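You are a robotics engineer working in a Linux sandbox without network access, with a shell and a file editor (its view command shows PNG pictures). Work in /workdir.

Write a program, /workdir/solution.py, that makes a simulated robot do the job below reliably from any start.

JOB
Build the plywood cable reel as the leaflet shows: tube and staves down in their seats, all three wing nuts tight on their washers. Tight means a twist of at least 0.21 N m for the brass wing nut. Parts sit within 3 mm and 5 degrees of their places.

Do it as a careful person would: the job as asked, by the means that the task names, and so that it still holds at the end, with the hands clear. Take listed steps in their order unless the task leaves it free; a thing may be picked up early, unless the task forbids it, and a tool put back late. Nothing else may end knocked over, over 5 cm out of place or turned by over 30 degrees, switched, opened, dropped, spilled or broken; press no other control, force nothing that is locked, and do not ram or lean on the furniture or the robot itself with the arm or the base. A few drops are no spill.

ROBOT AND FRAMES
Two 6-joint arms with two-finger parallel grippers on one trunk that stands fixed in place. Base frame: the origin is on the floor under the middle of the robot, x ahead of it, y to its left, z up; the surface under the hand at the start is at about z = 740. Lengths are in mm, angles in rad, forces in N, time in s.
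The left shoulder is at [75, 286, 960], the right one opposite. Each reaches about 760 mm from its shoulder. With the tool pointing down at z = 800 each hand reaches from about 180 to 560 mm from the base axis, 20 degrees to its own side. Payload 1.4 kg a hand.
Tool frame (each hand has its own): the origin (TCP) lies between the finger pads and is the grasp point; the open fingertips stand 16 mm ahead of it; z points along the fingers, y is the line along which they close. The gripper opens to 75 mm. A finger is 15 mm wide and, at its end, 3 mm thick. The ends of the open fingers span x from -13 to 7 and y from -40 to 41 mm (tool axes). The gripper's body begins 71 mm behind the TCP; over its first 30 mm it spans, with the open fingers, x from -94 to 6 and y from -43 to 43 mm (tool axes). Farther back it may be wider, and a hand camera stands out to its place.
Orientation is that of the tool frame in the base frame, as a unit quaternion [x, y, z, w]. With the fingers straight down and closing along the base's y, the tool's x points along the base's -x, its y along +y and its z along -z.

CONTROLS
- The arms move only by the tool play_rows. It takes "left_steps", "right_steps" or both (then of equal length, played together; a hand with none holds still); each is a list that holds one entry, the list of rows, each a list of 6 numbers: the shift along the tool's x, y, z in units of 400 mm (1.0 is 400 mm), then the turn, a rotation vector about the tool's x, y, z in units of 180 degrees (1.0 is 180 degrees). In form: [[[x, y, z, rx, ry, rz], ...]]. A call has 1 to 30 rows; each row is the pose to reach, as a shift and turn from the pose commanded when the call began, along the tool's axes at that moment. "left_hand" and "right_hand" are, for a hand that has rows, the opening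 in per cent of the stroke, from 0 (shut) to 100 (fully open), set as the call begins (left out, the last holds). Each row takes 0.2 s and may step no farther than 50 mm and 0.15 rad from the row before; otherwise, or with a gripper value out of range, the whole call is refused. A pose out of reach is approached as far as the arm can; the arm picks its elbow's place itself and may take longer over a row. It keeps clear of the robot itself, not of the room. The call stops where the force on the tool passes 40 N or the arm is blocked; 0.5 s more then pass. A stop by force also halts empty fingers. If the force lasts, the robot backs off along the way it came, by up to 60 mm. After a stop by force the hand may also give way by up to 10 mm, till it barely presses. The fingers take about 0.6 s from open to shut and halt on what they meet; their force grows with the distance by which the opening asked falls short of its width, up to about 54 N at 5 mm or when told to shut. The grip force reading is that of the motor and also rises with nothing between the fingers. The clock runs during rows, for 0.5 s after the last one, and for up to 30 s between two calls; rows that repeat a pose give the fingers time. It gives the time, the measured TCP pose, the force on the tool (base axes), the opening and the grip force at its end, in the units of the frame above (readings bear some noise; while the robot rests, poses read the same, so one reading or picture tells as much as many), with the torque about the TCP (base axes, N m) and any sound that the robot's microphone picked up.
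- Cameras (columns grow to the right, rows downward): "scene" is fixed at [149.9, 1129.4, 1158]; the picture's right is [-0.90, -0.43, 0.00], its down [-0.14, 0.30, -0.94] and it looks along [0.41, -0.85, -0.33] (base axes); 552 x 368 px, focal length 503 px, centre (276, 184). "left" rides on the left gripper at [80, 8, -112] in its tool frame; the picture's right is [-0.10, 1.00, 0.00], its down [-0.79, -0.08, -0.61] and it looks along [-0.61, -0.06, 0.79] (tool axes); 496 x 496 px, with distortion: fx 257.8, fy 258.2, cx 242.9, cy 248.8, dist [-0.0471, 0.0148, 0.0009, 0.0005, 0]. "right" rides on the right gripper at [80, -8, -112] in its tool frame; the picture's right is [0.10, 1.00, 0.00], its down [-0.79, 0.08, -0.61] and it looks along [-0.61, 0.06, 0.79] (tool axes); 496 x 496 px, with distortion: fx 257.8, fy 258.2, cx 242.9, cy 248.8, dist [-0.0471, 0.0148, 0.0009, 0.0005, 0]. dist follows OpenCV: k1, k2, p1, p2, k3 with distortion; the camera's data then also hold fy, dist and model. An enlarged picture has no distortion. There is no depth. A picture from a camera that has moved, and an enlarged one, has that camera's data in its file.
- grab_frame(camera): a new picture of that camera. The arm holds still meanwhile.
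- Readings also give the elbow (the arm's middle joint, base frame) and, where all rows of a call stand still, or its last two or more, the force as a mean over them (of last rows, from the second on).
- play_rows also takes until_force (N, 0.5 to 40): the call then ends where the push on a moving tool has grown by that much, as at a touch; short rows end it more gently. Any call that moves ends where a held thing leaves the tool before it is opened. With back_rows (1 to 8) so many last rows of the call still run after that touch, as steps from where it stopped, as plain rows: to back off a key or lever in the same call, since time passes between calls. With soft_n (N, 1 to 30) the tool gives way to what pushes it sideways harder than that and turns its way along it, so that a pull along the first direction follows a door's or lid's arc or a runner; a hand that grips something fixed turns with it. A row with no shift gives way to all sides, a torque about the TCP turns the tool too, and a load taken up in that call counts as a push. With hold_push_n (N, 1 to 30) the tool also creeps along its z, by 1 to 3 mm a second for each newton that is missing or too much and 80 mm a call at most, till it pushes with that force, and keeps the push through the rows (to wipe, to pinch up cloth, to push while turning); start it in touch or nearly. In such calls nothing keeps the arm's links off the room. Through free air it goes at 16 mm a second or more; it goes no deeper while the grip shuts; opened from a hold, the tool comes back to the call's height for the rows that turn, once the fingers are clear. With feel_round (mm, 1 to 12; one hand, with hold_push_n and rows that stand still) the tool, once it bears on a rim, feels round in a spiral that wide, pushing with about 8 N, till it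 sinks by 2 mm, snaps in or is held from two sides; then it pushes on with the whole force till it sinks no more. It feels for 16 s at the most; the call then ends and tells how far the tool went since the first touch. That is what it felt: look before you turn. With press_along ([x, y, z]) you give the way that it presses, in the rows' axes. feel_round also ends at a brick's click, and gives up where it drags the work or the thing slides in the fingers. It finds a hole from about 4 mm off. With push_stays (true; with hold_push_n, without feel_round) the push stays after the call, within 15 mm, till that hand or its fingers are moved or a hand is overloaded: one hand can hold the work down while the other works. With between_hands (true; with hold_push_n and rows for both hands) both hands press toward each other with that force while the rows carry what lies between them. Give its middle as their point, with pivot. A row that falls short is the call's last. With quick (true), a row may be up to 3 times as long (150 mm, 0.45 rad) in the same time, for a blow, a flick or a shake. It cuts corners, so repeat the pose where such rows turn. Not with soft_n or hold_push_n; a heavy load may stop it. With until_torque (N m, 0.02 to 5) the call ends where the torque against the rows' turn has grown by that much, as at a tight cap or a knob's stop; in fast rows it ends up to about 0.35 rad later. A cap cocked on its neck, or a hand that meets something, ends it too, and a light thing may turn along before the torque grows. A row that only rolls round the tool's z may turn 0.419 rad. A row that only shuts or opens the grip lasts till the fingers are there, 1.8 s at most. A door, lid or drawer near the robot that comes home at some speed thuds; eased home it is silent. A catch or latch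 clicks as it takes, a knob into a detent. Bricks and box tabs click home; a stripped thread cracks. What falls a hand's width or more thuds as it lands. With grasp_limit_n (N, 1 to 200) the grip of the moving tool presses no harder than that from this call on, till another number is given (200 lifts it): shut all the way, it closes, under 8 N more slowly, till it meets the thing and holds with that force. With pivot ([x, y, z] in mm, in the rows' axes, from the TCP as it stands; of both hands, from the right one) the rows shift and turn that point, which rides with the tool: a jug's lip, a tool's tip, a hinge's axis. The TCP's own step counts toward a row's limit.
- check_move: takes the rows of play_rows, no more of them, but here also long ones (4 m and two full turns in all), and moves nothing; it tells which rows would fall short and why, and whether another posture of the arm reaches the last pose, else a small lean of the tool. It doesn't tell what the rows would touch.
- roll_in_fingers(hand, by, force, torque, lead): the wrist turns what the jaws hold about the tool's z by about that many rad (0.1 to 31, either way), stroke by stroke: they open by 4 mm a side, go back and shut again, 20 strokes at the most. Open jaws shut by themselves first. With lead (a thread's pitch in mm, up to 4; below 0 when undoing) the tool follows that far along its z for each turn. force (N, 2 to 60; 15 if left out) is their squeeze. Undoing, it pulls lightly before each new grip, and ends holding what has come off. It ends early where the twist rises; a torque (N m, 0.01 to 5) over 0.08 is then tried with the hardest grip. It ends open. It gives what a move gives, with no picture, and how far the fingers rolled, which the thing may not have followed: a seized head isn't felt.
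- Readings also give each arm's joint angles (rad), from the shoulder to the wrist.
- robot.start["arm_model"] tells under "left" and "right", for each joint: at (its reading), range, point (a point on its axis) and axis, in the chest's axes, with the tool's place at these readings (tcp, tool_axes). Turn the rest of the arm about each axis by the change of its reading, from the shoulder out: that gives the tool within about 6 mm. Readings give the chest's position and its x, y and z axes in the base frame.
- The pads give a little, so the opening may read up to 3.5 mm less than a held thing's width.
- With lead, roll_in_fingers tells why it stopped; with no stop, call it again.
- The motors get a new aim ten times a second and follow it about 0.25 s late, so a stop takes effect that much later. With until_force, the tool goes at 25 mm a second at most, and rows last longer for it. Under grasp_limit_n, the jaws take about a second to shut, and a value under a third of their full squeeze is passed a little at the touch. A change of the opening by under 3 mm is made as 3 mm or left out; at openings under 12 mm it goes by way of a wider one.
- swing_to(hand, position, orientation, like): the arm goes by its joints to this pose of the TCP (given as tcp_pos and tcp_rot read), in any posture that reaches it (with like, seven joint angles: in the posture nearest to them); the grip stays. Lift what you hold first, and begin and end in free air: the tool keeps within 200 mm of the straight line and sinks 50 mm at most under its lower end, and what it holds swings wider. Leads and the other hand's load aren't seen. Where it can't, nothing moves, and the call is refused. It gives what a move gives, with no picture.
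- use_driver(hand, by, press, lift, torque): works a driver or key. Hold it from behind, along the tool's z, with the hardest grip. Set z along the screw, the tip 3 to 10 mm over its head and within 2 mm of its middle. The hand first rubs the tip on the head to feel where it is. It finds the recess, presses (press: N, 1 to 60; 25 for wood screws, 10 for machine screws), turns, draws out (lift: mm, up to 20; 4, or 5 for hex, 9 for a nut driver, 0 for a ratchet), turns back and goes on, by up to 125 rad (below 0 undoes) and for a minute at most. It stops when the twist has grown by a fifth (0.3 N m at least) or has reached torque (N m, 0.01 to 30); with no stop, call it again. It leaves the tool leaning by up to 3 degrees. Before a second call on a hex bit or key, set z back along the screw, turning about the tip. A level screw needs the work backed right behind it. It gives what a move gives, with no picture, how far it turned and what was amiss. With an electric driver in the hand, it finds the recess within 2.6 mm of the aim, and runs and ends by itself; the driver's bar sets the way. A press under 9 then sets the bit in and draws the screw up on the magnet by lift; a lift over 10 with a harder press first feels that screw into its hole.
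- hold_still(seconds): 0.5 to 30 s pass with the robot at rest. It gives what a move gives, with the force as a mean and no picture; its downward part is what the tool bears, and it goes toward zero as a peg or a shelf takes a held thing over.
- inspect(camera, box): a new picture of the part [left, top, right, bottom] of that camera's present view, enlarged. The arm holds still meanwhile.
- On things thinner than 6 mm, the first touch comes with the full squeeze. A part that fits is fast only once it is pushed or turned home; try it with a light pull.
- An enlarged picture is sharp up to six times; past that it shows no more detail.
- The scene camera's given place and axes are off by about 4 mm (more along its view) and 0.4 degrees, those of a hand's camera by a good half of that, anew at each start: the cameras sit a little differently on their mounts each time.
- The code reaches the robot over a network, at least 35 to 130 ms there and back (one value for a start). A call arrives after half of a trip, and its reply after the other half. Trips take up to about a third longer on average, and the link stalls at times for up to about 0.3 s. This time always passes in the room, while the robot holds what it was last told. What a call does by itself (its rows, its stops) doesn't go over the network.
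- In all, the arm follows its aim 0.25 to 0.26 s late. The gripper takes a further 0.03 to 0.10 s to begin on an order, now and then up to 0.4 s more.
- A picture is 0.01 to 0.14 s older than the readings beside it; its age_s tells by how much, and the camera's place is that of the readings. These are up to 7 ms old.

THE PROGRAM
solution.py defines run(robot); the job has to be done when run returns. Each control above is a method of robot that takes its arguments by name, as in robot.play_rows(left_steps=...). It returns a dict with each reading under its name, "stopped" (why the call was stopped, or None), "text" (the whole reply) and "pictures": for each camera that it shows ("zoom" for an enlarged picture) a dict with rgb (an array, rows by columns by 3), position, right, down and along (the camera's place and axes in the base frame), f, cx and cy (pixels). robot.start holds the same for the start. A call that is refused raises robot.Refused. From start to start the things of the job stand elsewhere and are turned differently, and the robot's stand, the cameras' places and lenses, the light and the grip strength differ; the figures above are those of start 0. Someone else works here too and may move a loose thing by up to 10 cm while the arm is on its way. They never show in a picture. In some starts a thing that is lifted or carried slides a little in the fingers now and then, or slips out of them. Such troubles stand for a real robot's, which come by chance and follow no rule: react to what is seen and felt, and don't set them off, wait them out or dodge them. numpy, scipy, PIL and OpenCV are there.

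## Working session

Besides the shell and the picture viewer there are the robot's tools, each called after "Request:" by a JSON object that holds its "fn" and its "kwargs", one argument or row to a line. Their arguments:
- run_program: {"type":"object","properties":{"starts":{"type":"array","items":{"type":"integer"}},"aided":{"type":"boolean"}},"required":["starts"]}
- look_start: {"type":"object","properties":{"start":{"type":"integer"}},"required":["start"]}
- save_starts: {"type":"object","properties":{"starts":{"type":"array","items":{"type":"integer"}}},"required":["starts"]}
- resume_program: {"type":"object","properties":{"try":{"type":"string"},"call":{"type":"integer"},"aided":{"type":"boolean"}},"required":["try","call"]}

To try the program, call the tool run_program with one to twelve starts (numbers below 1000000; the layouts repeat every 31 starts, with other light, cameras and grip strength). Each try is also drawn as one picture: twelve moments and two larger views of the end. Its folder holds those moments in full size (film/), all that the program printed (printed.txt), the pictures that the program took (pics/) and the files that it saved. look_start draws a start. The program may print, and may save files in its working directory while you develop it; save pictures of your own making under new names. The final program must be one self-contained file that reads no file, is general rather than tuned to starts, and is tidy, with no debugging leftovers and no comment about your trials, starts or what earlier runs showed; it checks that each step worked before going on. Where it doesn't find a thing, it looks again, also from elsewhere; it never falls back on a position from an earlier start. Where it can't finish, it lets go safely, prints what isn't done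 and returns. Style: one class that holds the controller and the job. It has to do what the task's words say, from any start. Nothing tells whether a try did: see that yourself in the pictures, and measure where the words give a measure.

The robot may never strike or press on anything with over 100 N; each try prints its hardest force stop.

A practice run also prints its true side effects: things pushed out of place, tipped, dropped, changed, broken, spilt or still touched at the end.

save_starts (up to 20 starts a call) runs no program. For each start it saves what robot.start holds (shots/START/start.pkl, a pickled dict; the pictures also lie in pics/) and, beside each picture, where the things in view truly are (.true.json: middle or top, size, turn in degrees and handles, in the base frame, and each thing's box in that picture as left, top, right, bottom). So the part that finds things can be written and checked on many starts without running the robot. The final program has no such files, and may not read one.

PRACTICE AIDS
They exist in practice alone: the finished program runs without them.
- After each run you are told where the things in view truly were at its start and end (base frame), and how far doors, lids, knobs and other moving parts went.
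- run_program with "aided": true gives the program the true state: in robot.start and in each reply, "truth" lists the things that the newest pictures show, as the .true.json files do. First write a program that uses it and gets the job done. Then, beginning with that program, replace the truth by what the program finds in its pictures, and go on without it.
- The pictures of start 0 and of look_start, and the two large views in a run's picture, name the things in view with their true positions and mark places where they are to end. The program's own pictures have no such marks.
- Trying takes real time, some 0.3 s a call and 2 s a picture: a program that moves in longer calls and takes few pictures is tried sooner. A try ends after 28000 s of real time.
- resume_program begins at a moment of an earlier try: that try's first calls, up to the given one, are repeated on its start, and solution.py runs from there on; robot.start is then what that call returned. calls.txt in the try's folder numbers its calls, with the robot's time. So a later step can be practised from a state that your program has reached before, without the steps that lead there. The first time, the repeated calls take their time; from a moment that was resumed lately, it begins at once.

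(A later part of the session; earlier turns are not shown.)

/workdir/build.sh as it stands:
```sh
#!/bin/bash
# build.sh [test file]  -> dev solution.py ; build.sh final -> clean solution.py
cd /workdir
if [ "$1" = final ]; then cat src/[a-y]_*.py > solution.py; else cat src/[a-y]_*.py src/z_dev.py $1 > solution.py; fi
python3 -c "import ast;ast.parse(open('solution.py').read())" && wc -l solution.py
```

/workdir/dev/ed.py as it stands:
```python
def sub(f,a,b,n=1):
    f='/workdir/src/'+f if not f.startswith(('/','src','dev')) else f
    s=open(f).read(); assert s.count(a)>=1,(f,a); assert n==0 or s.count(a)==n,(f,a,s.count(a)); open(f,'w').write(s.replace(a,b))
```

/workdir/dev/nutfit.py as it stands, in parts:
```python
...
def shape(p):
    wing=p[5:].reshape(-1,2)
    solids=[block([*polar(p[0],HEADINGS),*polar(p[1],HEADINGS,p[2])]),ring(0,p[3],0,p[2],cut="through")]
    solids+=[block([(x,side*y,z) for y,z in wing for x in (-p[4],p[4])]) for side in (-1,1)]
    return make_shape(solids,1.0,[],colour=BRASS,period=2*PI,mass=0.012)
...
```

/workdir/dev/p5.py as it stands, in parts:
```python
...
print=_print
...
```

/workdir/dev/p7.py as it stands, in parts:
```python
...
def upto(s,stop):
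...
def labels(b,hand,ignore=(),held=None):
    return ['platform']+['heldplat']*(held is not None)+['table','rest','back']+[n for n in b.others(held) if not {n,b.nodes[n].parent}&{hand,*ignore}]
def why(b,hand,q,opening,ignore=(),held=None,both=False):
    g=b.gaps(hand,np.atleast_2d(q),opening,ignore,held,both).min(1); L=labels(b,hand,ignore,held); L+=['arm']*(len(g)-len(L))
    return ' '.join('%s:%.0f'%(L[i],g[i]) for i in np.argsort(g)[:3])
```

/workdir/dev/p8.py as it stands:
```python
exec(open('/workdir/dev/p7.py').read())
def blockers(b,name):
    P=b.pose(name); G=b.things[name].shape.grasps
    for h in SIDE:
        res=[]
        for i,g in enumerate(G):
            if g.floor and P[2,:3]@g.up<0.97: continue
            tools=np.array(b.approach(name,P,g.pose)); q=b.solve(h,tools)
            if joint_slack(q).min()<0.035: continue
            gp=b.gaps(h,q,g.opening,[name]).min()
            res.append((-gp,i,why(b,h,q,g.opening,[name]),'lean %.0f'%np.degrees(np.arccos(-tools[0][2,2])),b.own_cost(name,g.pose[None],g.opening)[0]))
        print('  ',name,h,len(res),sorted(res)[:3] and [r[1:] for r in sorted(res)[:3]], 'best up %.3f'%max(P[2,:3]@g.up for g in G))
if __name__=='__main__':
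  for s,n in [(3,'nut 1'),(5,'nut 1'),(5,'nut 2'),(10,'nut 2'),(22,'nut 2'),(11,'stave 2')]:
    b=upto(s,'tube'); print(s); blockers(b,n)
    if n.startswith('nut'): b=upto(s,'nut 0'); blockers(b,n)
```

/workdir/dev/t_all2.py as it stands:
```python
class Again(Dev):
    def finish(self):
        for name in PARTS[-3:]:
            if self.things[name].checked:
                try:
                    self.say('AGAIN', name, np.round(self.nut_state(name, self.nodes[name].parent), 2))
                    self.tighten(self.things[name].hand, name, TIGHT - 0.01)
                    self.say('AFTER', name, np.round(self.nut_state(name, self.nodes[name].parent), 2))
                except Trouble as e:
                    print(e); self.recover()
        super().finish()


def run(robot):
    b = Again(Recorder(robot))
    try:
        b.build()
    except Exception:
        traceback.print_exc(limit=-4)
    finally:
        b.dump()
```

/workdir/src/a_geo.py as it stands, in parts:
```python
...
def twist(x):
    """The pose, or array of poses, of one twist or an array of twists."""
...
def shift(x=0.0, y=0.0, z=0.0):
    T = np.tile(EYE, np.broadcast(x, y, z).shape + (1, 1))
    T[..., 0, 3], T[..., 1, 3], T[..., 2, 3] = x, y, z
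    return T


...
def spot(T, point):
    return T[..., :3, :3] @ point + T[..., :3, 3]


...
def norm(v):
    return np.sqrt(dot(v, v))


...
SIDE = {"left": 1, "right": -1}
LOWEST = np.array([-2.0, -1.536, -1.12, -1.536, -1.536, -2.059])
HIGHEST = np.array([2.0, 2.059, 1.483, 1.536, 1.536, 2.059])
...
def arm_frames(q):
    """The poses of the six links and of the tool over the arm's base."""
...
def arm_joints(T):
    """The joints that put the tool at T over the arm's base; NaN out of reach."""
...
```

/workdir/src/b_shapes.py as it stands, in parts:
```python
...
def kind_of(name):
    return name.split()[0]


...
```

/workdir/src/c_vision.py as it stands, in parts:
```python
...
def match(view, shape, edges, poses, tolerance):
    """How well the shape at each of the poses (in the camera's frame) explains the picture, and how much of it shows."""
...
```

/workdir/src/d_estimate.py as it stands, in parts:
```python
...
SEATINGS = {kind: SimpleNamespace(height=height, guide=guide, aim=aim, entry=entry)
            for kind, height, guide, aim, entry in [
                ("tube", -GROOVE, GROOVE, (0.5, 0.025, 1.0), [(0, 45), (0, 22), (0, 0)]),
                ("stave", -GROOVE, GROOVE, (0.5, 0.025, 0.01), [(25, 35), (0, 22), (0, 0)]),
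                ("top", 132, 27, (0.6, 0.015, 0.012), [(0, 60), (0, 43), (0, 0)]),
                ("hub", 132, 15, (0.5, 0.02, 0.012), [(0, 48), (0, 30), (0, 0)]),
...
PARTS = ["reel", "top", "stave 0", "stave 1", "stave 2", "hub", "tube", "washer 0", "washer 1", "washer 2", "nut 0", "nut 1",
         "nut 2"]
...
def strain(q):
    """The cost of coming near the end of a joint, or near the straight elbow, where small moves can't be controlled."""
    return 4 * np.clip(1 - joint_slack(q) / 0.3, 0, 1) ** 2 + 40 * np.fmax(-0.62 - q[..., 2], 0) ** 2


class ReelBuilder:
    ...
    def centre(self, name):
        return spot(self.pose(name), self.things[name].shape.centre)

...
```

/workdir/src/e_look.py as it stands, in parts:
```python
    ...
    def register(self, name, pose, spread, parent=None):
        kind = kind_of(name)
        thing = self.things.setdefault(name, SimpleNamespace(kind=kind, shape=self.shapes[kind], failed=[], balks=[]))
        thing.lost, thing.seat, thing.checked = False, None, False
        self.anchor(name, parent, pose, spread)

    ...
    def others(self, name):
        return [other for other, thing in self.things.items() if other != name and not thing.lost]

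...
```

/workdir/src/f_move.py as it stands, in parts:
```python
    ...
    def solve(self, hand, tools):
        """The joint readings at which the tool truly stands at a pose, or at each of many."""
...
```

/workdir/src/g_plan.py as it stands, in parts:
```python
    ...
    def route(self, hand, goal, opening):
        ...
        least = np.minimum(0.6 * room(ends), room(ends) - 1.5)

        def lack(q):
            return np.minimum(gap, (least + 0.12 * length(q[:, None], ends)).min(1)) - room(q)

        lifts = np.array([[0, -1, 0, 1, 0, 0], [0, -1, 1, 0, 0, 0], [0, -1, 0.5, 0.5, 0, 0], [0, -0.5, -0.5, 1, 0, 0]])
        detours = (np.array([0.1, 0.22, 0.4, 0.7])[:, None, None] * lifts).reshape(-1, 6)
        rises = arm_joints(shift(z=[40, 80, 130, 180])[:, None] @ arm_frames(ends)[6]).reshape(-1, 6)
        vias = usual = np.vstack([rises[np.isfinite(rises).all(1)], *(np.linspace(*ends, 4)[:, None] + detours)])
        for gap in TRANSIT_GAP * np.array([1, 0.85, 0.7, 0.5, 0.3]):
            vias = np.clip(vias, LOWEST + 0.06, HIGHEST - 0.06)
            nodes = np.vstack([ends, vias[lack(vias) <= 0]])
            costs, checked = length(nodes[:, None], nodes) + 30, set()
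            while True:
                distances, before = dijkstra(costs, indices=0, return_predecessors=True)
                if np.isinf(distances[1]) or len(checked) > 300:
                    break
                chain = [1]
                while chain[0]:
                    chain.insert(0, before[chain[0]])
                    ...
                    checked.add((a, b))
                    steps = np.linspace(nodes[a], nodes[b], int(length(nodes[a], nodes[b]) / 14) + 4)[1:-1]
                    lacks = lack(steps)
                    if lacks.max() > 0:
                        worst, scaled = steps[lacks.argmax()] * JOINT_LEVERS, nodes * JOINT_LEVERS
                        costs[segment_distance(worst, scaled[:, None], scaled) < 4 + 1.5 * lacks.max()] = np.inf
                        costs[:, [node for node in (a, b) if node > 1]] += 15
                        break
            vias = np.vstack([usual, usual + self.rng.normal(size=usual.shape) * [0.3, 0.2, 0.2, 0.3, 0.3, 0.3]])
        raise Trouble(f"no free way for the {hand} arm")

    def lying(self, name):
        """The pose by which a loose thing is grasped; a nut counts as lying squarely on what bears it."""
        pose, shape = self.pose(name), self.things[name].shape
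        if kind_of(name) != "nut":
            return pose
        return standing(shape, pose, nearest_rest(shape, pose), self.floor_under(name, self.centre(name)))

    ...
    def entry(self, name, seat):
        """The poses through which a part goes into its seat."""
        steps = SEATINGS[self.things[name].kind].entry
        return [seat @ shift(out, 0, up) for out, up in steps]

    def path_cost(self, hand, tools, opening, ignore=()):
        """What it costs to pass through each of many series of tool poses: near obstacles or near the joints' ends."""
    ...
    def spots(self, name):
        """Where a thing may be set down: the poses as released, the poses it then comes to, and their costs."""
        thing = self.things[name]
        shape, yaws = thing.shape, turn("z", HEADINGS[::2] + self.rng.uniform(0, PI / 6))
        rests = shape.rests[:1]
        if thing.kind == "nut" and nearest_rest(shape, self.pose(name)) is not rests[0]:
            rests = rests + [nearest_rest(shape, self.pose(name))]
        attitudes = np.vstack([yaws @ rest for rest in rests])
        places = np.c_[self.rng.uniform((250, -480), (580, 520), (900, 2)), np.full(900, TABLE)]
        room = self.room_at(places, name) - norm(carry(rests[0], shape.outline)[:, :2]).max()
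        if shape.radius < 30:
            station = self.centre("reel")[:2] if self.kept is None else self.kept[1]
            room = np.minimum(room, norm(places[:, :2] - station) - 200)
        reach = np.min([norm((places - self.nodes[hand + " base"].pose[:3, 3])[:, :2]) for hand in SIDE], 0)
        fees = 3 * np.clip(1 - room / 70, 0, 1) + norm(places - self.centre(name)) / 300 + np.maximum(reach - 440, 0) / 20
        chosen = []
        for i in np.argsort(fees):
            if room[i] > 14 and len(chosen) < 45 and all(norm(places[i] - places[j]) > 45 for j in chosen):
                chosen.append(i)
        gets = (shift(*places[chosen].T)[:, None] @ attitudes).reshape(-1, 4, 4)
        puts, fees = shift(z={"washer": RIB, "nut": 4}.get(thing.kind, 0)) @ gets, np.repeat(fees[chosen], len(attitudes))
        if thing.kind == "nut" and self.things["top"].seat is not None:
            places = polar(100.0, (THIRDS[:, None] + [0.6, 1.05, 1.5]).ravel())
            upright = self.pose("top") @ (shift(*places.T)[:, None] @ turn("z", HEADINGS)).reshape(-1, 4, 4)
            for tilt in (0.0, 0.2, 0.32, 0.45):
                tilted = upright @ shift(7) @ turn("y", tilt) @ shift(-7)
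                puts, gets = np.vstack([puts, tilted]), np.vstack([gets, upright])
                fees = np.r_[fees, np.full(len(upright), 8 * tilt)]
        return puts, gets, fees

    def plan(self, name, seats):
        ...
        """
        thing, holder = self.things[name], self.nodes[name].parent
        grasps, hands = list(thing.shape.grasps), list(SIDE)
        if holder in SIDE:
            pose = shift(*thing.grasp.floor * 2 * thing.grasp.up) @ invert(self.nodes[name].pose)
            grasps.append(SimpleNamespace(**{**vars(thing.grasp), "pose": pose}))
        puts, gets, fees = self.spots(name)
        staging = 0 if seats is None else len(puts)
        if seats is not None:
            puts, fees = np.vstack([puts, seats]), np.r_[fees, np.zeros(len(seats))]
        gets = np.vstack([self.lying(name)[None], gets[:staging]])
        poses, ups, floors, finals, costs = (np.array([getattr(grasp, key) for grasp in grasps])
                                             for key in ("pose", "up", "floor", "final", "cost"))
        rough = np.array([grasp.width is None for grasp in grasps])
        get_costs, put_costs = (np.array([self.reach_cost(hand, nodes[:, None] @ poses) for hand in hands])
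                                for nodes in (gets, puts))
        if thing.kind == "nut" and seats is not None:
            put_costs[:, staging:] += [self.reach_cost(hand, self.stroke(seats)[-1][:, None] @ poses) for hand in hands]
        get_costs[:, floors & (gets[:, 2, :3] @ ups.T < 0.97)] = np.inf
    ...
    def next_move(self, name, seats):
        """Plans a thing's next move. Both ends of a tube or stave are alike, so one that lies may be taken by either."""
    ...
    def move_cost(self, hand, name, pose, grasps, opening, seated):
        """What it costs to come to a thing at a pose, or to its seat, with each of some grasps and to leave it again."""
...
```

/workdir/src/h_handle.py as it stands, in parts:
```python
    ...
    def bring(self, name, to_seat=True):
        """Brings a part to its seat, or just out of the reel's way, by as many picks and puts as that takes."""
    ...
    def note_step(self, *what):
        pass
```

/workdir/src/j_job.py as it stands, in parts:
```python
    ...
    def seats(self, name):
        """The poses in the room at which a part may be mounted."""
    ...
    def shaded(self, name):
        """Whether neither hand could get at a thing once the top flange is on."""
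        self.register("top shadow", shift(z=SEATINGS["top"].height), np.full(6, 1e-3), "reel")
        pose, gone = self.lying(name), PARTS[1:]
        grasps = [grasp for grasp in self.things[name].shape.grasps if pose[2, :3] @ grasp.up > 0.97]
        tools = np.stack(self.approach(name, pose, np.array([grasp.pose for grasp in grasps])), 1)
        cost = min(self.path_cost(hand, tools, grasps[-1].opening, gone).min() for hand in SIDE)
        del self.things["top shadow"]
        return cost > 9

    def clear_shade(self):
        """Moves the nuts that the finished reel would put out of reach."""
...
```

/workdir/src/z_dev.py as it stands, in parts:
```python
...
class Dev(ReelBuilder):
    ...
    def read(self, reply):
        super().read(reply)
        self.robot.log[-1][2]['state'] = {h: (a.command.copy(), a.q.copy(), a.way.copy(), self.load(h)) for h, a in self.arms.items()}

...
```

```bash
cd /workdir; export OMP_NUM_THREADS=1; sed -i "s/return \['platform'\]+/return ['platform','trunk']+/" dev/p7.py; cat > /tmp/w1.py <<'E'
exec(open('/workdir/dev/p8.py').read().split("if __name__")[0])
FULL=True
_route=Dev.route
def route(self,h,goal,opening):
    try: return _route(self,h,goal,opening)
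    except Trouble:
        a=self.arms[h]; print('  from',a.q,why(self,h,a.q,opening,held=a.held,both=True)); print('  to',goal,why(self,h,goal,opening,held=a.held,both=True)); raise
Dev.route=route
for s,n in [(3,'nut 1'),(13,'stave 2'),(12,'nut 2'),(1,'stave 2')]:
    b=upto(s,n); print(s,n,b.centre(n).round(),b.centre('reel').round())
    try: print(bring(b,n))
    except Trouble as e: print(e)
    if s in(12,1): b=upto(s,n); blockers(b,n)
E
timeout 500 python3 /tmp/w1.py
```

```text
3 nut 1 [686. 198. 746.] [434. 259. 747.]
  from [-0.05  0.31 -0.05  1.34  0.3  -1.59] nut 0:34 hub:42 top:45
  to [-0.09  1.07 -0.5   0.3  -0.37  0.47] top:9 nut 1:28 stave 0:37
no free way for the left arm
13 stave 2 [ 576. -186.  803.] [448. 218. 746.]
  from [-0.75  0.97 -0.38 -0.35 -0.01 -0.02] table:40 hub:70 trunk:77
  to [ 0.05  0.43  0.59 -0.69  0.57 -0.23] stave 0:12 reel:30 table:41
no free way for the left arm
12 nut 2 [450.  -0. 747.] [353.  50. 747.]
no way to move the nut 2
   nut 2 left 43 [(89, 'top:-45 stave 2:-22 hub:-10', 'lean 46', np.float64(0.0)), (86, 'top:-45 stave 2:-26 hub:-16', 'lean 46', np.float64(0.0)), (83, 'top:-45 stave 2:-39 hub:-26', 'lean 46', np.float64(0.0))] best up 1.000
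   nut 2 right 40 [(104, 'top:-23 reel:-8 stave 2:-3', 'lean 46', np.float64(0.0)), (101, 'top:-28 stave 2:-11 reel:-8', 'lean 46', np.float64(0.0)), (98, 'top:-36 stave 2:-17 reel:-8', 'lean 46', np.float64(0.0))] best up 1.000
1 stave 2 [ 309. -300.  803.] [456. 250. 747.]
stave 2 63 R(14>14,15,13) R(43>43,7,13) L(29>29,18,14) 1s
   stave 2 left 19 [(15, 'board:45 ribs:48 trunk:52', 'lean 72', np.float64(0.0)), (31, 'trunk:41 ribs:41 nut 2:45', 'lean 72', np.float64(0.0)), (30, 'trunk:33 board:45 ribs:64', 'lean 57', np.float64(0.0))] best up 1.000
   stave 2 right 87 [(53, 'table:102 platform:117 nut 2:133', 'lean 43', np.float64(0.0)), (37, 'table:102 platform:103 nut 2:126', 'lean 43', np.float64(0.0)), (92, 'table:100 platform:104 trunk:143', 'lean 29', np.float64(0.0))] best up 1.000
```

```bash
cd /workdir; export OMP_NUM_THREADS=1; python3 - <<'E'
import sys; sys.path.insert(0,'/workdir/dev')
from ed import sub
sub('g_plan.py','''            vias = np.vstack([usual, usual + self.rng.normal(size=usual.shape) * [0.3, 0.2, 0.2, 0.3, 0.3, 0.3]])
''','''            jolts = twist(self.rng.normal(size=(50, 2, 6)) * [45, 45, 45, 0.15, 0.15, 0.15] * self.rng.random((50, 2, 1)) * 2)
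            vias = np.vstack([usual, usual + self.rng.normal(size=usual.shape) * [0.3, 0.2, 0.2, 0.3, 0.3, 0.3],
                              *arm_joints(shift(z=40) @ arm_frames(ends)[6] @ jolts)])
''')
sub('g_plan.py','''        vias = usual = np.vstack([rises[np.isfinite(rises).all(1)], *(np.linspace(*ends, 4)[:, None] + detours)])
''','''        vias = usual = np.vstack([rises, *(np.linspace(*ends, 4)[:, None] + detours)])
''')
sub('g_plan.py','''            vias = np.clip(vias, LOWEST + 0.06, HIGHEST - 0.06)
''','''            vias = np.clip(vias[np.isfinite(vias).all(1)], LOWEST + 0.06, HIGHEST - 0.06)
''')
sub('j_job.py','''        return cost > 9
''','''        self.note_step(name, "shade", cost)
        return cost > 9
''')
E
cat >> /tmp/w1.py <<'E'
for s in list(range(24))+[26,27,29,30]:
    b=upto(s,'tube'); o=[]; b.note_step=lambda *a:o.append('%.1f'%a[2])
    for n in b.others(None):
        if kind_of(n)=='nut': b.shaded(n); o[-1]+=str(b.centre(n)[:2].round().astype(int).tolist())*(float(o[-1])>2)
    print(s,o,end='; ')
E
sed -i "s/,(12,'nut 2'),(1,'stave 2')//" /tmp/w1.py; timeout 500 python3 /tmp/w1.py
```

```text
3 nut 1 [686. 198. 746.] [434. 259. 747.]
nut 1 47 L~(46>46,28,19) R(0>95,13,27) L(15>15,11,14) 5s
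13 stave 2 [ 576. -186.  803.] [448. 218. 746.]
  from [-0.75  0.97 -0.38 -0.35 -0.01 -0.02] table:40 hub:70 trunk:77
  to [ 0.05  0.43  0.59 -0.69  0.57 -0.23] stave 0:12 reel:30 table:41
no free way for the left arm
0 ['2.9[328, 29]', '2.9[396, -184]', '2.9[322, 465]']; 1 ['2.9[327, 131]', '2.9[487, -95]', '2.9[351, -168]']; 2 ['2.9[498, 14]', '2.9[449, -157]', '2.9[529, -132]']; 3 ['2.9[315, 382]', '3.2[686, 198]', '2.9[478, 25]']; 4 ['2.9[338, -21]', '2.9[325, 83]', '2.9[567, -198]']; 5 ['2.9[321, -226]', '2.9[547, -126]', '2.9[295, -181]']; 6 ['2.9[571, -124]', '3.3[222, -130]', '2.9[242, 20]']; 7 ['2.9[313, 40]', '2.9[301, 127]', '2.9[263, -131]']; 8 ['3.0[397, -103]', '2.9[497, -170]', '4.0[323, -108]']; 9 ['2.9[371, 37]', '2.9[341, -327]', '2.9[340, -192]']; 10 ['2.9[349, 86]', '3.0[359, -64]', '2.9[570, -184]']; 11 ['2.9[362, -89]', '2.9[312, 23]', '2.9[579, 101]']; 12 ['2.9[492, -210]', '2.9[461, -270]']; 13 ['2.9[286, 100]', '2.9[315, -255]', '4.2[258, 212]']; 14 ['2.9[395, 371]', '2.9[391, 447]', '3.0[437, -59]']; 15 ['2.9[222, -94]', '3.1[279, 115]', '2.9[470, -53]']; 16 ['2.9[283, -130]', '2.9[680, 102]', '2.9[535, -164]']; 17 ['2.9[336, -272]', '2.9[489, -168]', '3.0[382, -191]']; 18 ['2.9[336, -144]', '2.9[417, -187]', '2.9[528, -166]']; 19 ['2.9[381, -329]', '5.3[276, 312]', '2.9[267, 60]']; 20 ['2.9[467, -94]', '2.9[421, -171]', '2.9[488, -152]']; 21 ['2.9[506, 30]', '2.9[332, 194]', '2.9[326, -24]']; 22 ['2.9[350, -212]', '2.9[337, -61]', '2.9[313, 145]']; 23 ['2.9[486, -72]', '2.9[282, 117]', '2.9[478, -20]']; 26 ['2.9[462, -139]', '2.9[407, -42]', '2.9[439, -213]']; 27 ['2.9[538, -116]', '2.9[339, -117]', '2.9[429, -119]']; 29 ['2.9[303, -415]', '2.9[378, -334]', '2.9[354, -239]']; 30 ['2.9[353, -102]', '2.9[389, -171]', '2.9[345, -274]']; 
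```

```bash
cd /workdir; export OMP_NUM_THREADS=1; cat > /tmp/w2.py <<'E'
exec(open('/workdir/dev/p8.py').read().split("if __name__")[0])
FULL=True
for s in (13,1,30,11):
    b=upto(s,'stave 2'); name='stave 2'; seat=b.seats(name)[0]; G=b.things[name].shape.grasps
    print(s,'seat',(spot(seat,b.shapes['stave'].centre)-b.centre('reel')).round(), b.centre('reel').round())
    P=np.array([g.pose for g in G])
    for h in SIDE:
        c=b.move_cost(h,name,np.repeat(seat[None],len(G),0),P,G[0].opening,True)+[g.cost for g in G]
        for i in np.argsort(c)[:5]:
            if np.isfinite(c[i]):
                tools=np.array([p@P[i] for p in b.entry(name,seat)]); q=b.solve(h,tools)
                print('  ',h,i,'%.1f'%c[i],'strain %.1f'%strain(q).max(),'lean %.0f'%np.degrees(np.arccos(-tools[0][2,2])),why(b,h,q,G[0].opening,[name]))
    b.next_move(name,b.seats(name)); print(b.chain)
E
timeout 500 python3 /tmp/w2.py
```

```text
13 seat [-58.   6.  63.] [448. 218. 746.]
   left 139 0.6 strain 0.0 lean 14 stave 1:6 rod 1:14 rod 2:19
   left 3 0.7 strain 0.0 lean 14 stave 0:6 rod 1:14 rod 0:19
   left 123 1.3 strain 0.0 lean 14 rod 1:6 stave 1:6 reel:14
   left 19 1.3 strain 0.0 lean 14 rod 1:6 stave 0:6 reel:14
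   left 4 1.7 strain 0.0 lean 29 rod 1:4 stave 0:8 reel:16
   right 102 32.2 strain 0.0 lean 57 rod 1:4 reel:4 stave 1:7
   right 119 47.6 strain 0.3 lean 72 stave 1:-0 rod 1:13 reel:13
   right 103 47.8 strain 0.0 lean 72 stave 1:-0 rod 1:4 reel:4
[('left', np.int64(55), np.float64(18.8), array([616., 371., 740.])), ('left', np.int64(4), np.float64(2.1), array([448., 220., 746.]))]
1 seat [-58.   3.  63.] [456. 250. 747.]
   left 139 0.6 strain 0.0 lean 14 stave 0:6 rod 1:14 rod 2:19
   left 3 0.6 strain 0.0 lean 14 stave 1:6 rod 1:14 rod 0:19
   left 19 1.2 strain 0.0 lean 14 rod 1:6 stave 1:6 reel:14
   left 123 1.2 strain 0.0 lean 14 rod 1:6 stave 0:6 reel:14
   left 4 1.6 strain 0.0 lean 29 rod 1:4 stave 1:8 reel:16
   right 103 54.2 strain 0.0 lean 72 stave 0:-0 rod 1:4 reel:4
[('right', np.int64(3), np.float64(62.7), array([ 472., -370.,  740.])), ('right', np.int64(103), np.float64(54.1), array([456., 252., 746.]))]
30 seat [-29. -50.  63.] [442. 267. 747.]
   left 139 0.6 strain 0.0 lean 14 stave 1:6 rod 1:14 rod 2:19
   left 123 1.2 strain 0.0 lean 14 rod 1:6 stave 1:6 reel:14
   left 140 1.6 strain 0.0 lean 29 rod 1:4 stave 1:8 reel:16
   left 106 1.9 strain 0.0 lean 0 stave 1:3 rod 1:8 reel:10
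   left 122 2.2 strain 0.0 lean 0 stave 1:2 rod 1:16 reel:19
[('right', np.int64(75), np.float64(15.9), array([ 531., -155.,  740.])), ('left', np.int64(13), np.float64(5.6), array([440., 268., 746.]))]
11 seat [-34.  50.  63.] [442. 291. 747.]
   left 3 0.6 strain 0.0 lean 14 stave 0:6 rod 0:14 rod 2:19
   left 19 1.2 strain 0.0 lean 14 rod 0:6 stave 0:6 reel:14
   left 139 1.3 strain 0.7 lean 14 stave 1:6 rod 0:14 rod 1:19
   left 4 1.6 strain 0.0 lean 29 rod 0:4 stave 0:8 reel:16
   left 34 1.9 strain 0.0 lean 0 stave 0:3 rod 0:8 reel:10
   right 145 52.7 strain 6.1 lean 57 stave 1:2 rod 1:7 reel:13
   right 135 60.2 strain 0.0 lean 72 stave 1:-0 rod 1:9 reel:12
   right 119 61.1 strain 0.0 lean 72 stave 1:-0 trunk:3 rod 0:13
[('right', np.int64(7), np.float64(23.8), array([ 537., -222.,  740.])), ('right', np.int64(106), np.float64(13.9), array([ 425., -212.,  740.])), ('left', np.int64(117), np.float64(4.8), array([440., 292., 746.]))]
```

```bash
cd /workdir; export OMP_NUM_THREADS=1; python3 - <<'E'
import sys; sys.path.insert(0,'/workdir/dev')
from ed import sub
sub('g_plan.py','''        reach = np.min([norm((places - self.nodes[hand + " base"].pose[:3, 3])[:, :2]) for hand in SIDE], 0)
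        fees = 3 * np.clip(1 - room / 70, 0, 1) + norm(places - self.centre(name)) / 300 + np.maximum(reach - 440, 0) / 20
''','''        fees = 3 * np.clip(1 - room / 70, 0, 1) + norm(places - self.centre(name)) / 300
''')
sub('g_plan.py','''        if seats is not None:
            puts, fees = np.vstack([puts, seats]), np.r_[fees, np.zeros(len(seats))]
''','''        if seats is None:
            reach = np.min([norm((puts - self.nodes[hand + " base"].pose)[:, :2, 3]) for hand in SIDE], 0)
            fees = fees + np.maximum(reach - 440, 0) / 20
        else:
            puts, fees = np.vstack([puts, seats]), np.r_[fees, np.zeros(len(seats))]
''')
sub('j_job.py','''        self.register("top shadow", shift(z=SEATINGS["top"].height), np.full(6, 1e-3), "reel")
        pose, gone = self.lying(name), PARTS[1:]
''','''        pose, costs = self.lying(name), []
''')
sub('j_job.py','''        cost = min(self.path_cost(hand, tools, grasps[-1].opening, gone).min() for hand in SIDE)
        del self.things["top shadow"]
        self.note_step(name, "shade", cost)
        return cost > 9
''','''        for margin in (0, 30):
            self.register("top shadow", shift(z=SEATINGS["top"].height + margin), np.full(6, 1e-3), "reel")
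            costs.append([self.path_cost(hand, tools, grasps[-1].opening, PARTS[1:]) for hand in SIDE])
        del self.things["top shadow"]
        return np.max(costs, 0).min() > 7
''')
E
(timeout 570 python3 dev/p5.py 0 1 2 3 4 5 6 7 8 9 10 11 12 13 > /tmp/pa.txt 2>&1 &  timeout 570 python3 dev/p5.py 14 15 16 17 18 19 20 21 22 23 26 27 29 30 > /tmp/pb.txt 2>&1; wait); cat > dev/ps.py <<'E'
import sys,re
for l in open('/tmp/pa.txt').readlines()+open('/tmp/pb.txt').readlines():
    if 'routes' in l: continue
    p=l.strip().split(' | '); s=p[0].split()[0]; p[0]=p[0][len(s)+1:]
    def cost(x):
        m=re.match(r'[a-z]+ (?:\d )?(\d+) ',x); return int(m[1]) if m else 99
    o=[re.sub(r',\d+,\d+\)',')',x) for x in p if cost(x)>(52 if 'nut' in x else 21) or '>7' in x and 'stave' in x or '>57) 0' in x]
    if o: print(s,' | '.join(o))
E
python3 dev/ps.py
```

```text
0 stave 2 24 R(57>57) R(57>57) L(29>29) 1s
1 stave 0 15 R(72>72) L(29>29) 1s
3 SHADE nut 1 17 L~(46>46) 0s
4 stave 0 28 R(43>43) R(43>43) 1s
5 stave 1 31 R(57>57) 1s
9 stave 0 13 R(72>72) L(29>29) 1s
10 hub 28 R(54>54) L(49>49) 1s
11 stave 2 24 R(72>72) R(14>14) L(29>29) 1s
12 !!! nut 2 no way to move the nut 2
13 stave 2 15 L(72>72) L(29>29) 1s
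14 stave 2 24 R(72>72) R(14>14) L(29>29) 1s
15 stave 1 13 L(72>72) L(14>14) 1s
16 SHADE nut 1 22 L~(46>46) 0s
17 stave 1 13 L(72>72) L(14>14) 1s
30 stave 1 17 R(72>72) L(43>43) 1s
```

```bash
cd /workdir; ./build.sh dev/t_all2.py
```

```text
2530 solution.py
```

Request:
{"fn": "run_program", "kwargs": {
  "starts": [43,56,47,52],
  "aided": true
}}

```text
start 43: the program ran to its end; ended at 1350 s after 837 calls; force stops 0; side effects: none; picture: runs/032_start43/film.png
truly, at the start (base frame, mm): bottom flange with tie rods middle [550.0, -3.0, 820.0], turned 3.0 degrees; arbor tube middle [645.0, 195.0, 808.0], turned 111.0 degrees; drum stave middle [262.0, -182.0, 803.0], turned -179.0 degrees; drum stave middle [453.0, -390.0, 803.0], turned 8.0 degrees; drum stave middle [703.0, -313.0, 803.0], turned -83.0 degrees; top flange middle [406.0, 342.0, 764.0], turned -34.0 degrees; hub plate middle [560.0, -225.0, 748.0], turned -90.0 degrees; wide washer middle [400.0, -181.0, 757.0], turned -90.0 degrees; wide washer middle [400.0, -225.0, 757.0], turned -90.0 degrees; wide washer middle [400.0, -269.0, 757.0], turned -90.0 degrees; brass wing nut middle [331.0, -303.0, 746.0], turned 119.0 degrees; brass wing nut middle [331.0, -96.0, 745.0], turned 111.0 degrees; brass wing nut middle [458.0, -273.0, 745.0], turned -36.0 degrees; hardware board middle [365.0, -225.0, 748.0], turned -90.0 degrees; flange rest middle [372.0, 263.0, 752.0], turned -97.0 degrees
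truly, at the end (base frame, mm): bottom flange with tie rods middle [349.0, 55.0, 820.0], turned 2.0 degrees; arbor tube middle [349.0, 55.0, 814.0], turned 145.0 degrees; drum stave middle [303.0, 25.0, 809.0], turned -147.0 degrees; drum stave middle [397.0, 28.0, 809.0], turned -28.0 degrees; top flange middle [350.0, 54.0, 875.0], turned 122.0 degrees; hub plate middle [349.0, 54.0, 892.0], turned -118.0 degrees; wide washer middle [392.0, 32.0, 887.0], turned -14.0 degrees; wide washer middle [309.0, 29.0, 887.0], turned -14.0 degrees; brass wing nut middle [348.0, 103.0, 897.0], turned 169.0 degrees; brass wing nut middle [392.0, 32.0, 897.0], turned 147.0 degrees; brass wing nut middle [308.0, 29.0, 897.0], turned 162.0 degrees; hardware board middle [366.0, -228.0, 748.0], turned -91.0 degrees; flange rest middle [372.0, 262.0, 752.0], turned -97.0 degrees
   STOP 554 stopped in row 9 (left hand): the held thing left the tool; the commanded pose is now th
the move was cut short: stopped in row 9 (left hand): the held thing left the tool; the commanded po
   STOP 569 stopped in row 7 (left hand): the held thing left the tool; the commanded pose is now th
the move was cut short: stopped in row 7 (left hand): the held thing left the tool; the commanded po
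   STOP 591 stopped in row 1 (left hand): the held thing left the tool; the commanded pose is now th
the move was cut short: stopped in row 1 (left hand): the held thing left the tool; the commanded po
   STOP 607 stopped in row 8 (left hand): the held thing left the tool; the commanded pose is now th
the reel is built and its nuts are tight

start 56: the program ran to its end; ended at 1163 s after 759 calls; force stops 0; side effects: none; picture: runs/032_start56/film.png
truly, at the start (base frame, mm): bottom flange with tie rods middle [484.0, 292.0, 820.0], turned -85.0 degrees; arbor tube middle [640.0, 483.0, 808.0], turned -126.0 degrees; drum stave middle [336.0, -218.0, 803.0], turned -175.0 degrees; drum stave middle [415.0, -179.0, 803.0], turned -17.0 degrees; drum stave middle [549.0, -161.0, 803.0], turned 101.0 degrees; top flange middle [407.0, 624.0, 768.0], turned 100.0 degrees; hub plate middle [562.0, -18.0, 748.0], turned -67.0 degrees; wide washer middle [366.0, 70.0, 757.0], turned -89.0 degrees; wide washer middle [367.0, 26.0, 757.0], turned -89.0 degrees; wide washer middle [368.0, -18.0, 757.0], turned -89.0 degrees; brass wing nut middle [295.0, 190.0, 745.0], turned 49.0 degrees; brass wing nut middle [308.0, 138.0, 745.0], turned 97.0 degrees; brass wing nut middle [269.0, 88.0, 749.0], turned -150.0 degrees; hardware board middle [332.0, 25.0, 748.0], turned -89.0 degrees; flange rest middle [391.0, 563.0, 752.0], turned -91.0 degrees
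truly, at the end (base frame, mm): bottom flange with tie rods middle [445.0, 293.0, 820.0], turned -87.0 degrees; arbor tube middle [445.0, 292.0, 814.0], turned -99.0 degrees; drum stave middle [421.0, 244.0, 809.0], turned -117.0 degrees; drum stave middle [499.0, 295.0, 809.0], turned 3.0 degrees; drum stave middle [415.0, 338.0, 809.0], turned 123.0 degrees; top flange middle [445.0, 293.0, 875.0], turned 33.0 degrees; hub plate middle [446.0, 293.0, 892.0], turned -87.0 degrees; wide washer middle [494.0, 295.0, 887.0], turned -129.0 degrees; wide washer middle [424.0, 250.0, 887.0], turned -145.0 degrees; wide washer middle [419.0, 332.0, 887.0], turned -41.0 degrees; brass wing nut middle [419.0, 333.0, 897.0], turned -136.0 degrees; brass wing nut middle [493.0, 295.0, 897.0], turned -142.0 degrees; brass wing nut middle [424.0, 250.0, 897.0], turned -160.0 degrees; flange rest middle [391.0, 563.0, 752.0], turned -91.0 degrees
the nut 2 is not where it was
the nut 2 doesn't look right in the fingers
   TEXT 437 left hand out of reach, approached as far as the arm can: row 9 (row 9: the arm would me
the move was cut short: out of reach
   TEXT 439 left hand out of reach, approached as far as the arm can: row 1 (row 1: the arm would me
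   TEXT 442 left hand out of reach, approached as far as the arm can: row 1 (row 1: the arm would me
   TEXT 444 left hand out of reach, approached as far as the arm can: row 1 (row 1: the arm would me
the reel is built and its nuts are tight

start 47: the program ran to its end; ended at 1280 s after 855 calls; force stops 0; side effects: none; picture: runs/032_start47/film.png
truly, at the start (base frame, mm): bottom flange with tie rods middle [491.0, 247.0, 820.0], turned -88.0 degrees; arbor tube middle [704.0, 237.0, 808.0], turned 65.0 degrees; drum stave middle [350.0, -195.0, 803.0], turned 178.0 degrees; drum stave middle [455.0, -228.0, 803.0], turned -12.0 degrees; drum stave middle [691.0, -188.0, 803.0], turned 68.0 degrees; top flange middle [437.0, 574.0, 762.0], turned 15.0 degrees; hub plate middle [547.0, 11.0, 748.0], turned -72.0 degrees; wide washer middle [411.0, 13.0, 757.0], turned -99.0 degrees; wide washer middle [404.0, -30.0, 757.0], turned -99.0 degrees; wide washer middle [398.0, -74.0, 757.0], turned -99.0 degrees; brass wing nut middle [678.0, 100.0, 745.0], turned -115.0 degrees; brass wing nut middle [533.0, -175.0, 745.0], turned -73.0 degrees; brass wing nut middle [279.0, -135.0, 745.0], turned -123.0 degrees; hardware board middle [370.0, -25.0, 748.0], turned -99.0 degrees; flange rest middle [447.0, 476.0, 752.0], turned -90.0 degrees
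truly, at the end (base frame, mm): bottom flange with tie rods middle [420.0, 261.0, 820.0], turned -87.0 degrees; arbor tube middle [420.0, 260.0, 814.0], turned 122.0 degrees; drum stave middle [473.0, 264.0, 809.0], turned 3.0 degrees; drum stave middle [390.0, 306.0, 809.0], turned 123.0 degrees; drum stave middle [394.0, 213.0, 809.0], turned -118.0 degrees; top flange middle [420.0, 260.0, 875.0], turned 33.0 degrees; hub plate middle [420.0, 261.0, 892.0], turned -87.0 degrees; wide washer middle [394.0, 301.0, 887.0], turned -21.0 degrees; wide washer middle [468.0, 263.0, 887.0], turned -79.0 degrees; wide washer middle [397.0, 218.0, 887.0], turned -66.0 degrees; brass wing nut middle [468.0, 263.0, 897.0], turned -165.0 degrees; brass wing nut middle [398.0, 218.0, 897.0], turned -174.0 degrees; brass wing nut middle [394.0, 301.0, 897.0], turned -152.0 degrees; flange rest middle [447.0, 475.0, 752.0], turned -90.0 degrees
the stave 1 doesn't go in
   STOP 500 stopped in row 1 (left hand): the held thing left the tool; the commanded pose is now th
the move was cut short: stopped in row 1 (left hand): the held thing left the tool; the commanded po
   STOP 520 stopped in row 2 (left hand): the held thing left the tool; the commanded pose is now th
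the move was cut short: stopped in row 2 (left hand): the held thing left the tool; the commanded po
the reel is built and its nuts are tight

start 52: the program ran to its end; ended at 1164 s after 739 calls; force stops 0; side effects: none; picture: runs/032_start52/film.png
truly, at the start (base frame, mm): bottom flange with tie rods middle [516.0, 275.0, 820.0], turned -98.0 degrees; arbor tube middle [729.0, 330.0, 808.0], turned 23.0 degrees; drum stave middle [383.0, -150.0, 803.0], turned -69.0 degrees; drum stave middle [502.0, -128.0, 803.0], turned 12.0 degrees; drum stave middle [617.0, -185.0, 803.0], turned 58.0 degrees; top flange middle [597.0, 631.0, 764.0], turned -175.0 degrees; hub plate middle [646.0, 11.0, 748.0], turned -54.0 degrees; wide washer middle [439.0, 68.0, 757.0], turned -93.0 degrees; wide washer middle [437.0, 25.0, 757.0], turned -93.0 degrees; wide washer middle [435.0, -19.0, 757.0], turned -93.0 degrees; brass wing nut middle [506.0, 26.0, 745.0], turned 174.0 degrees; brass wing nut middle [324.0, -29.0, 749.0], turned 114.0 degrees; brass wing nut middle [333.0, 189.0, 745.0], turned 46.0 degrees; hardware board middle [402.0, 26.0, 748.0], turned -93.0 degrees; flange rest middle [602.0, 548.0, 752.0], turned -80.0 degrees
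truly, at the end (base frame, mm): bottom flange with tie rods middle [450.0, 322.0, 820.0], turned -93.0 degrees; arbor tube middle [451.0, 322.0, 814.0], turned 17.0 degrees; drum stave middle [504.0, 319.0, 809.0], turned -3.0 degrees; drum stave middle [427.0, 370.0, 809.0], turned 117.0 degrees; drum stave middle [420.0, 277.0, 809.0], turned -124.0 degrees; top flange middle [451.0, 322.0, 875.0], turned 147.0 degrees; hub plate middle [450.0, 321.0, 892.0], turned 27.0 degrees; wide washer middle [424.0, 283.0, 887.0], turned -170.0 degrees; wide washer middle [429.0, 365.0, 887.0], turned -65.0 degrees; wide washer middle [498.0, 319.0, 887.0], turned -156.0 degrees; brass wing nut middle [498.0, 319.0, 897.0], turned 27.0 degrees; brass wing nut middle [424.0, 282.0, 897.0], turned -165.0 degrees; brass wing nut middle [429.0, 365.0, 897.0], turned -153.0 degrees; flange rest middle [602.0, 548.0, 752.0], turned -80.0 degrees
   STOP 136 stopped in row 7 (right hand): the held thing left the tool; the commanded pose is now t
the move was cut short: stopped in row 7 (right hand): the held thing left the tool; the commanded p
   TEXT 320 right hand out of reach, approached as far as the arm can: row 15 (row 15: the arm would
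the move was cut short: out of reach
   TEXT 322 right hand out of reach, approached as far as the arm can: row 3 (row 3: the arm would m
   TEXT 329 right hand out of reach, approached as far as the arm can: row 8 (row 8: the arm would m
the jaws missed the nut 0
the reel is built and its nuts are tight
```

```bash
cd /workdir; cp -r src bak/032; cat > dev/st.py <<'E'
# compact steps: st.py run [from_call [to_call]]
import sys,re
a=int(sys.argv[2]) if len(sys.argv)>2 else 0; b=int(sys.argv[3]) if len(sys.argv)>3 else 1e9; n=0; out=''
for l in open('/workdir/runs/%s/steps.txt'%sys.argv[1]):
    l=l.strip(); m=re.match(r'\[(\d+) (\d+)s\] (.*)',l)
    if m: n=int(m[1])
    if not a<=n<=b: continue
    if not m:
        if 'cut short' in l: continue
        l=re.sub(r'stopped in |the commanded pose.*|out of reach, approached as far as the arm can: |the arm would ','',l); out+=' '+re.sub(' +',' ',l)[:90]+';'; continue
    t=m[3]
    if t=='RECOVER' or 'pressed' in t: continue
    if 'stroke' in t:
        w=t.replace('[',' ').replace(']',' ').split(); out+=' %.1f%s'%(float(w[3]),'(%s)'%w[-1] if len(w)>6 else ''); continue
    if t.startswith('END'): print(out,'END',m[1],m[2]+'s'); out=''; continue
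    if 'seated' in t: w=t.replace('[',' ').replace(']',' ').split(); i=w.index('seated'); out+=' S%s(%s)'%(w[i+1][0],','.join('%.1f'%float(x) for x in w[i+2:i+5])); continue
    if t.startswith('plan'): w=t.split(); k=3 if w[2].isdigit() else 2; out+=(' ' if out else ' '.join(w[1:k])+' ')+'[%s %s]'%(m[1],w[k]); continue
    w=t.split(); out+=' '+(w[-2][0]+w[-1] if w[-2] in('lowered','touched','started') else t)
print(out)
E
for s in 43 56 47 52; do echo == $s; python3 dev/st.py 032_start$s; done
```

```text
== 43
== 56
== 47
== 52Traceback (most recent call last):
  File "/workdir/dev/st.py", line 18, in <module>
    w=t.split(); out+=' '+(w[-2][0]+w[-1] if w[-2] in('lowered','touched','started') else t)
                                             ~^^^^
IndexError: list index out of range
Traceback (most recent call last):
  File "/workdir/dev/st.py", line 18, in <module>
    w=t.split(); out+=' '+(w[-2][0]+w[-1] if w[-2] in('lowered','touched','started') else t)
                                             ~^^^^
IndexError: list index out of range
Traceback (most recent call last):
  File "/workdir/dev/st.py", line 18, in <module>
    w=t.split(); out+=' '+(w[-2][0]+w[-1] if w[-2] in('lowered','touched','started') else t)
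                                             ~^^^^
IndexError: list index out of range
Traceback (most recent call last):
  File "/workdir/dev/st.py", line 18, in <module>
    w=t.split(); out+=' '+(w[-2][0]+w[-1] if w[-2] in('lowered','touched','started') else t)
                                             ~^^^^
IndexError: list index out of range
```

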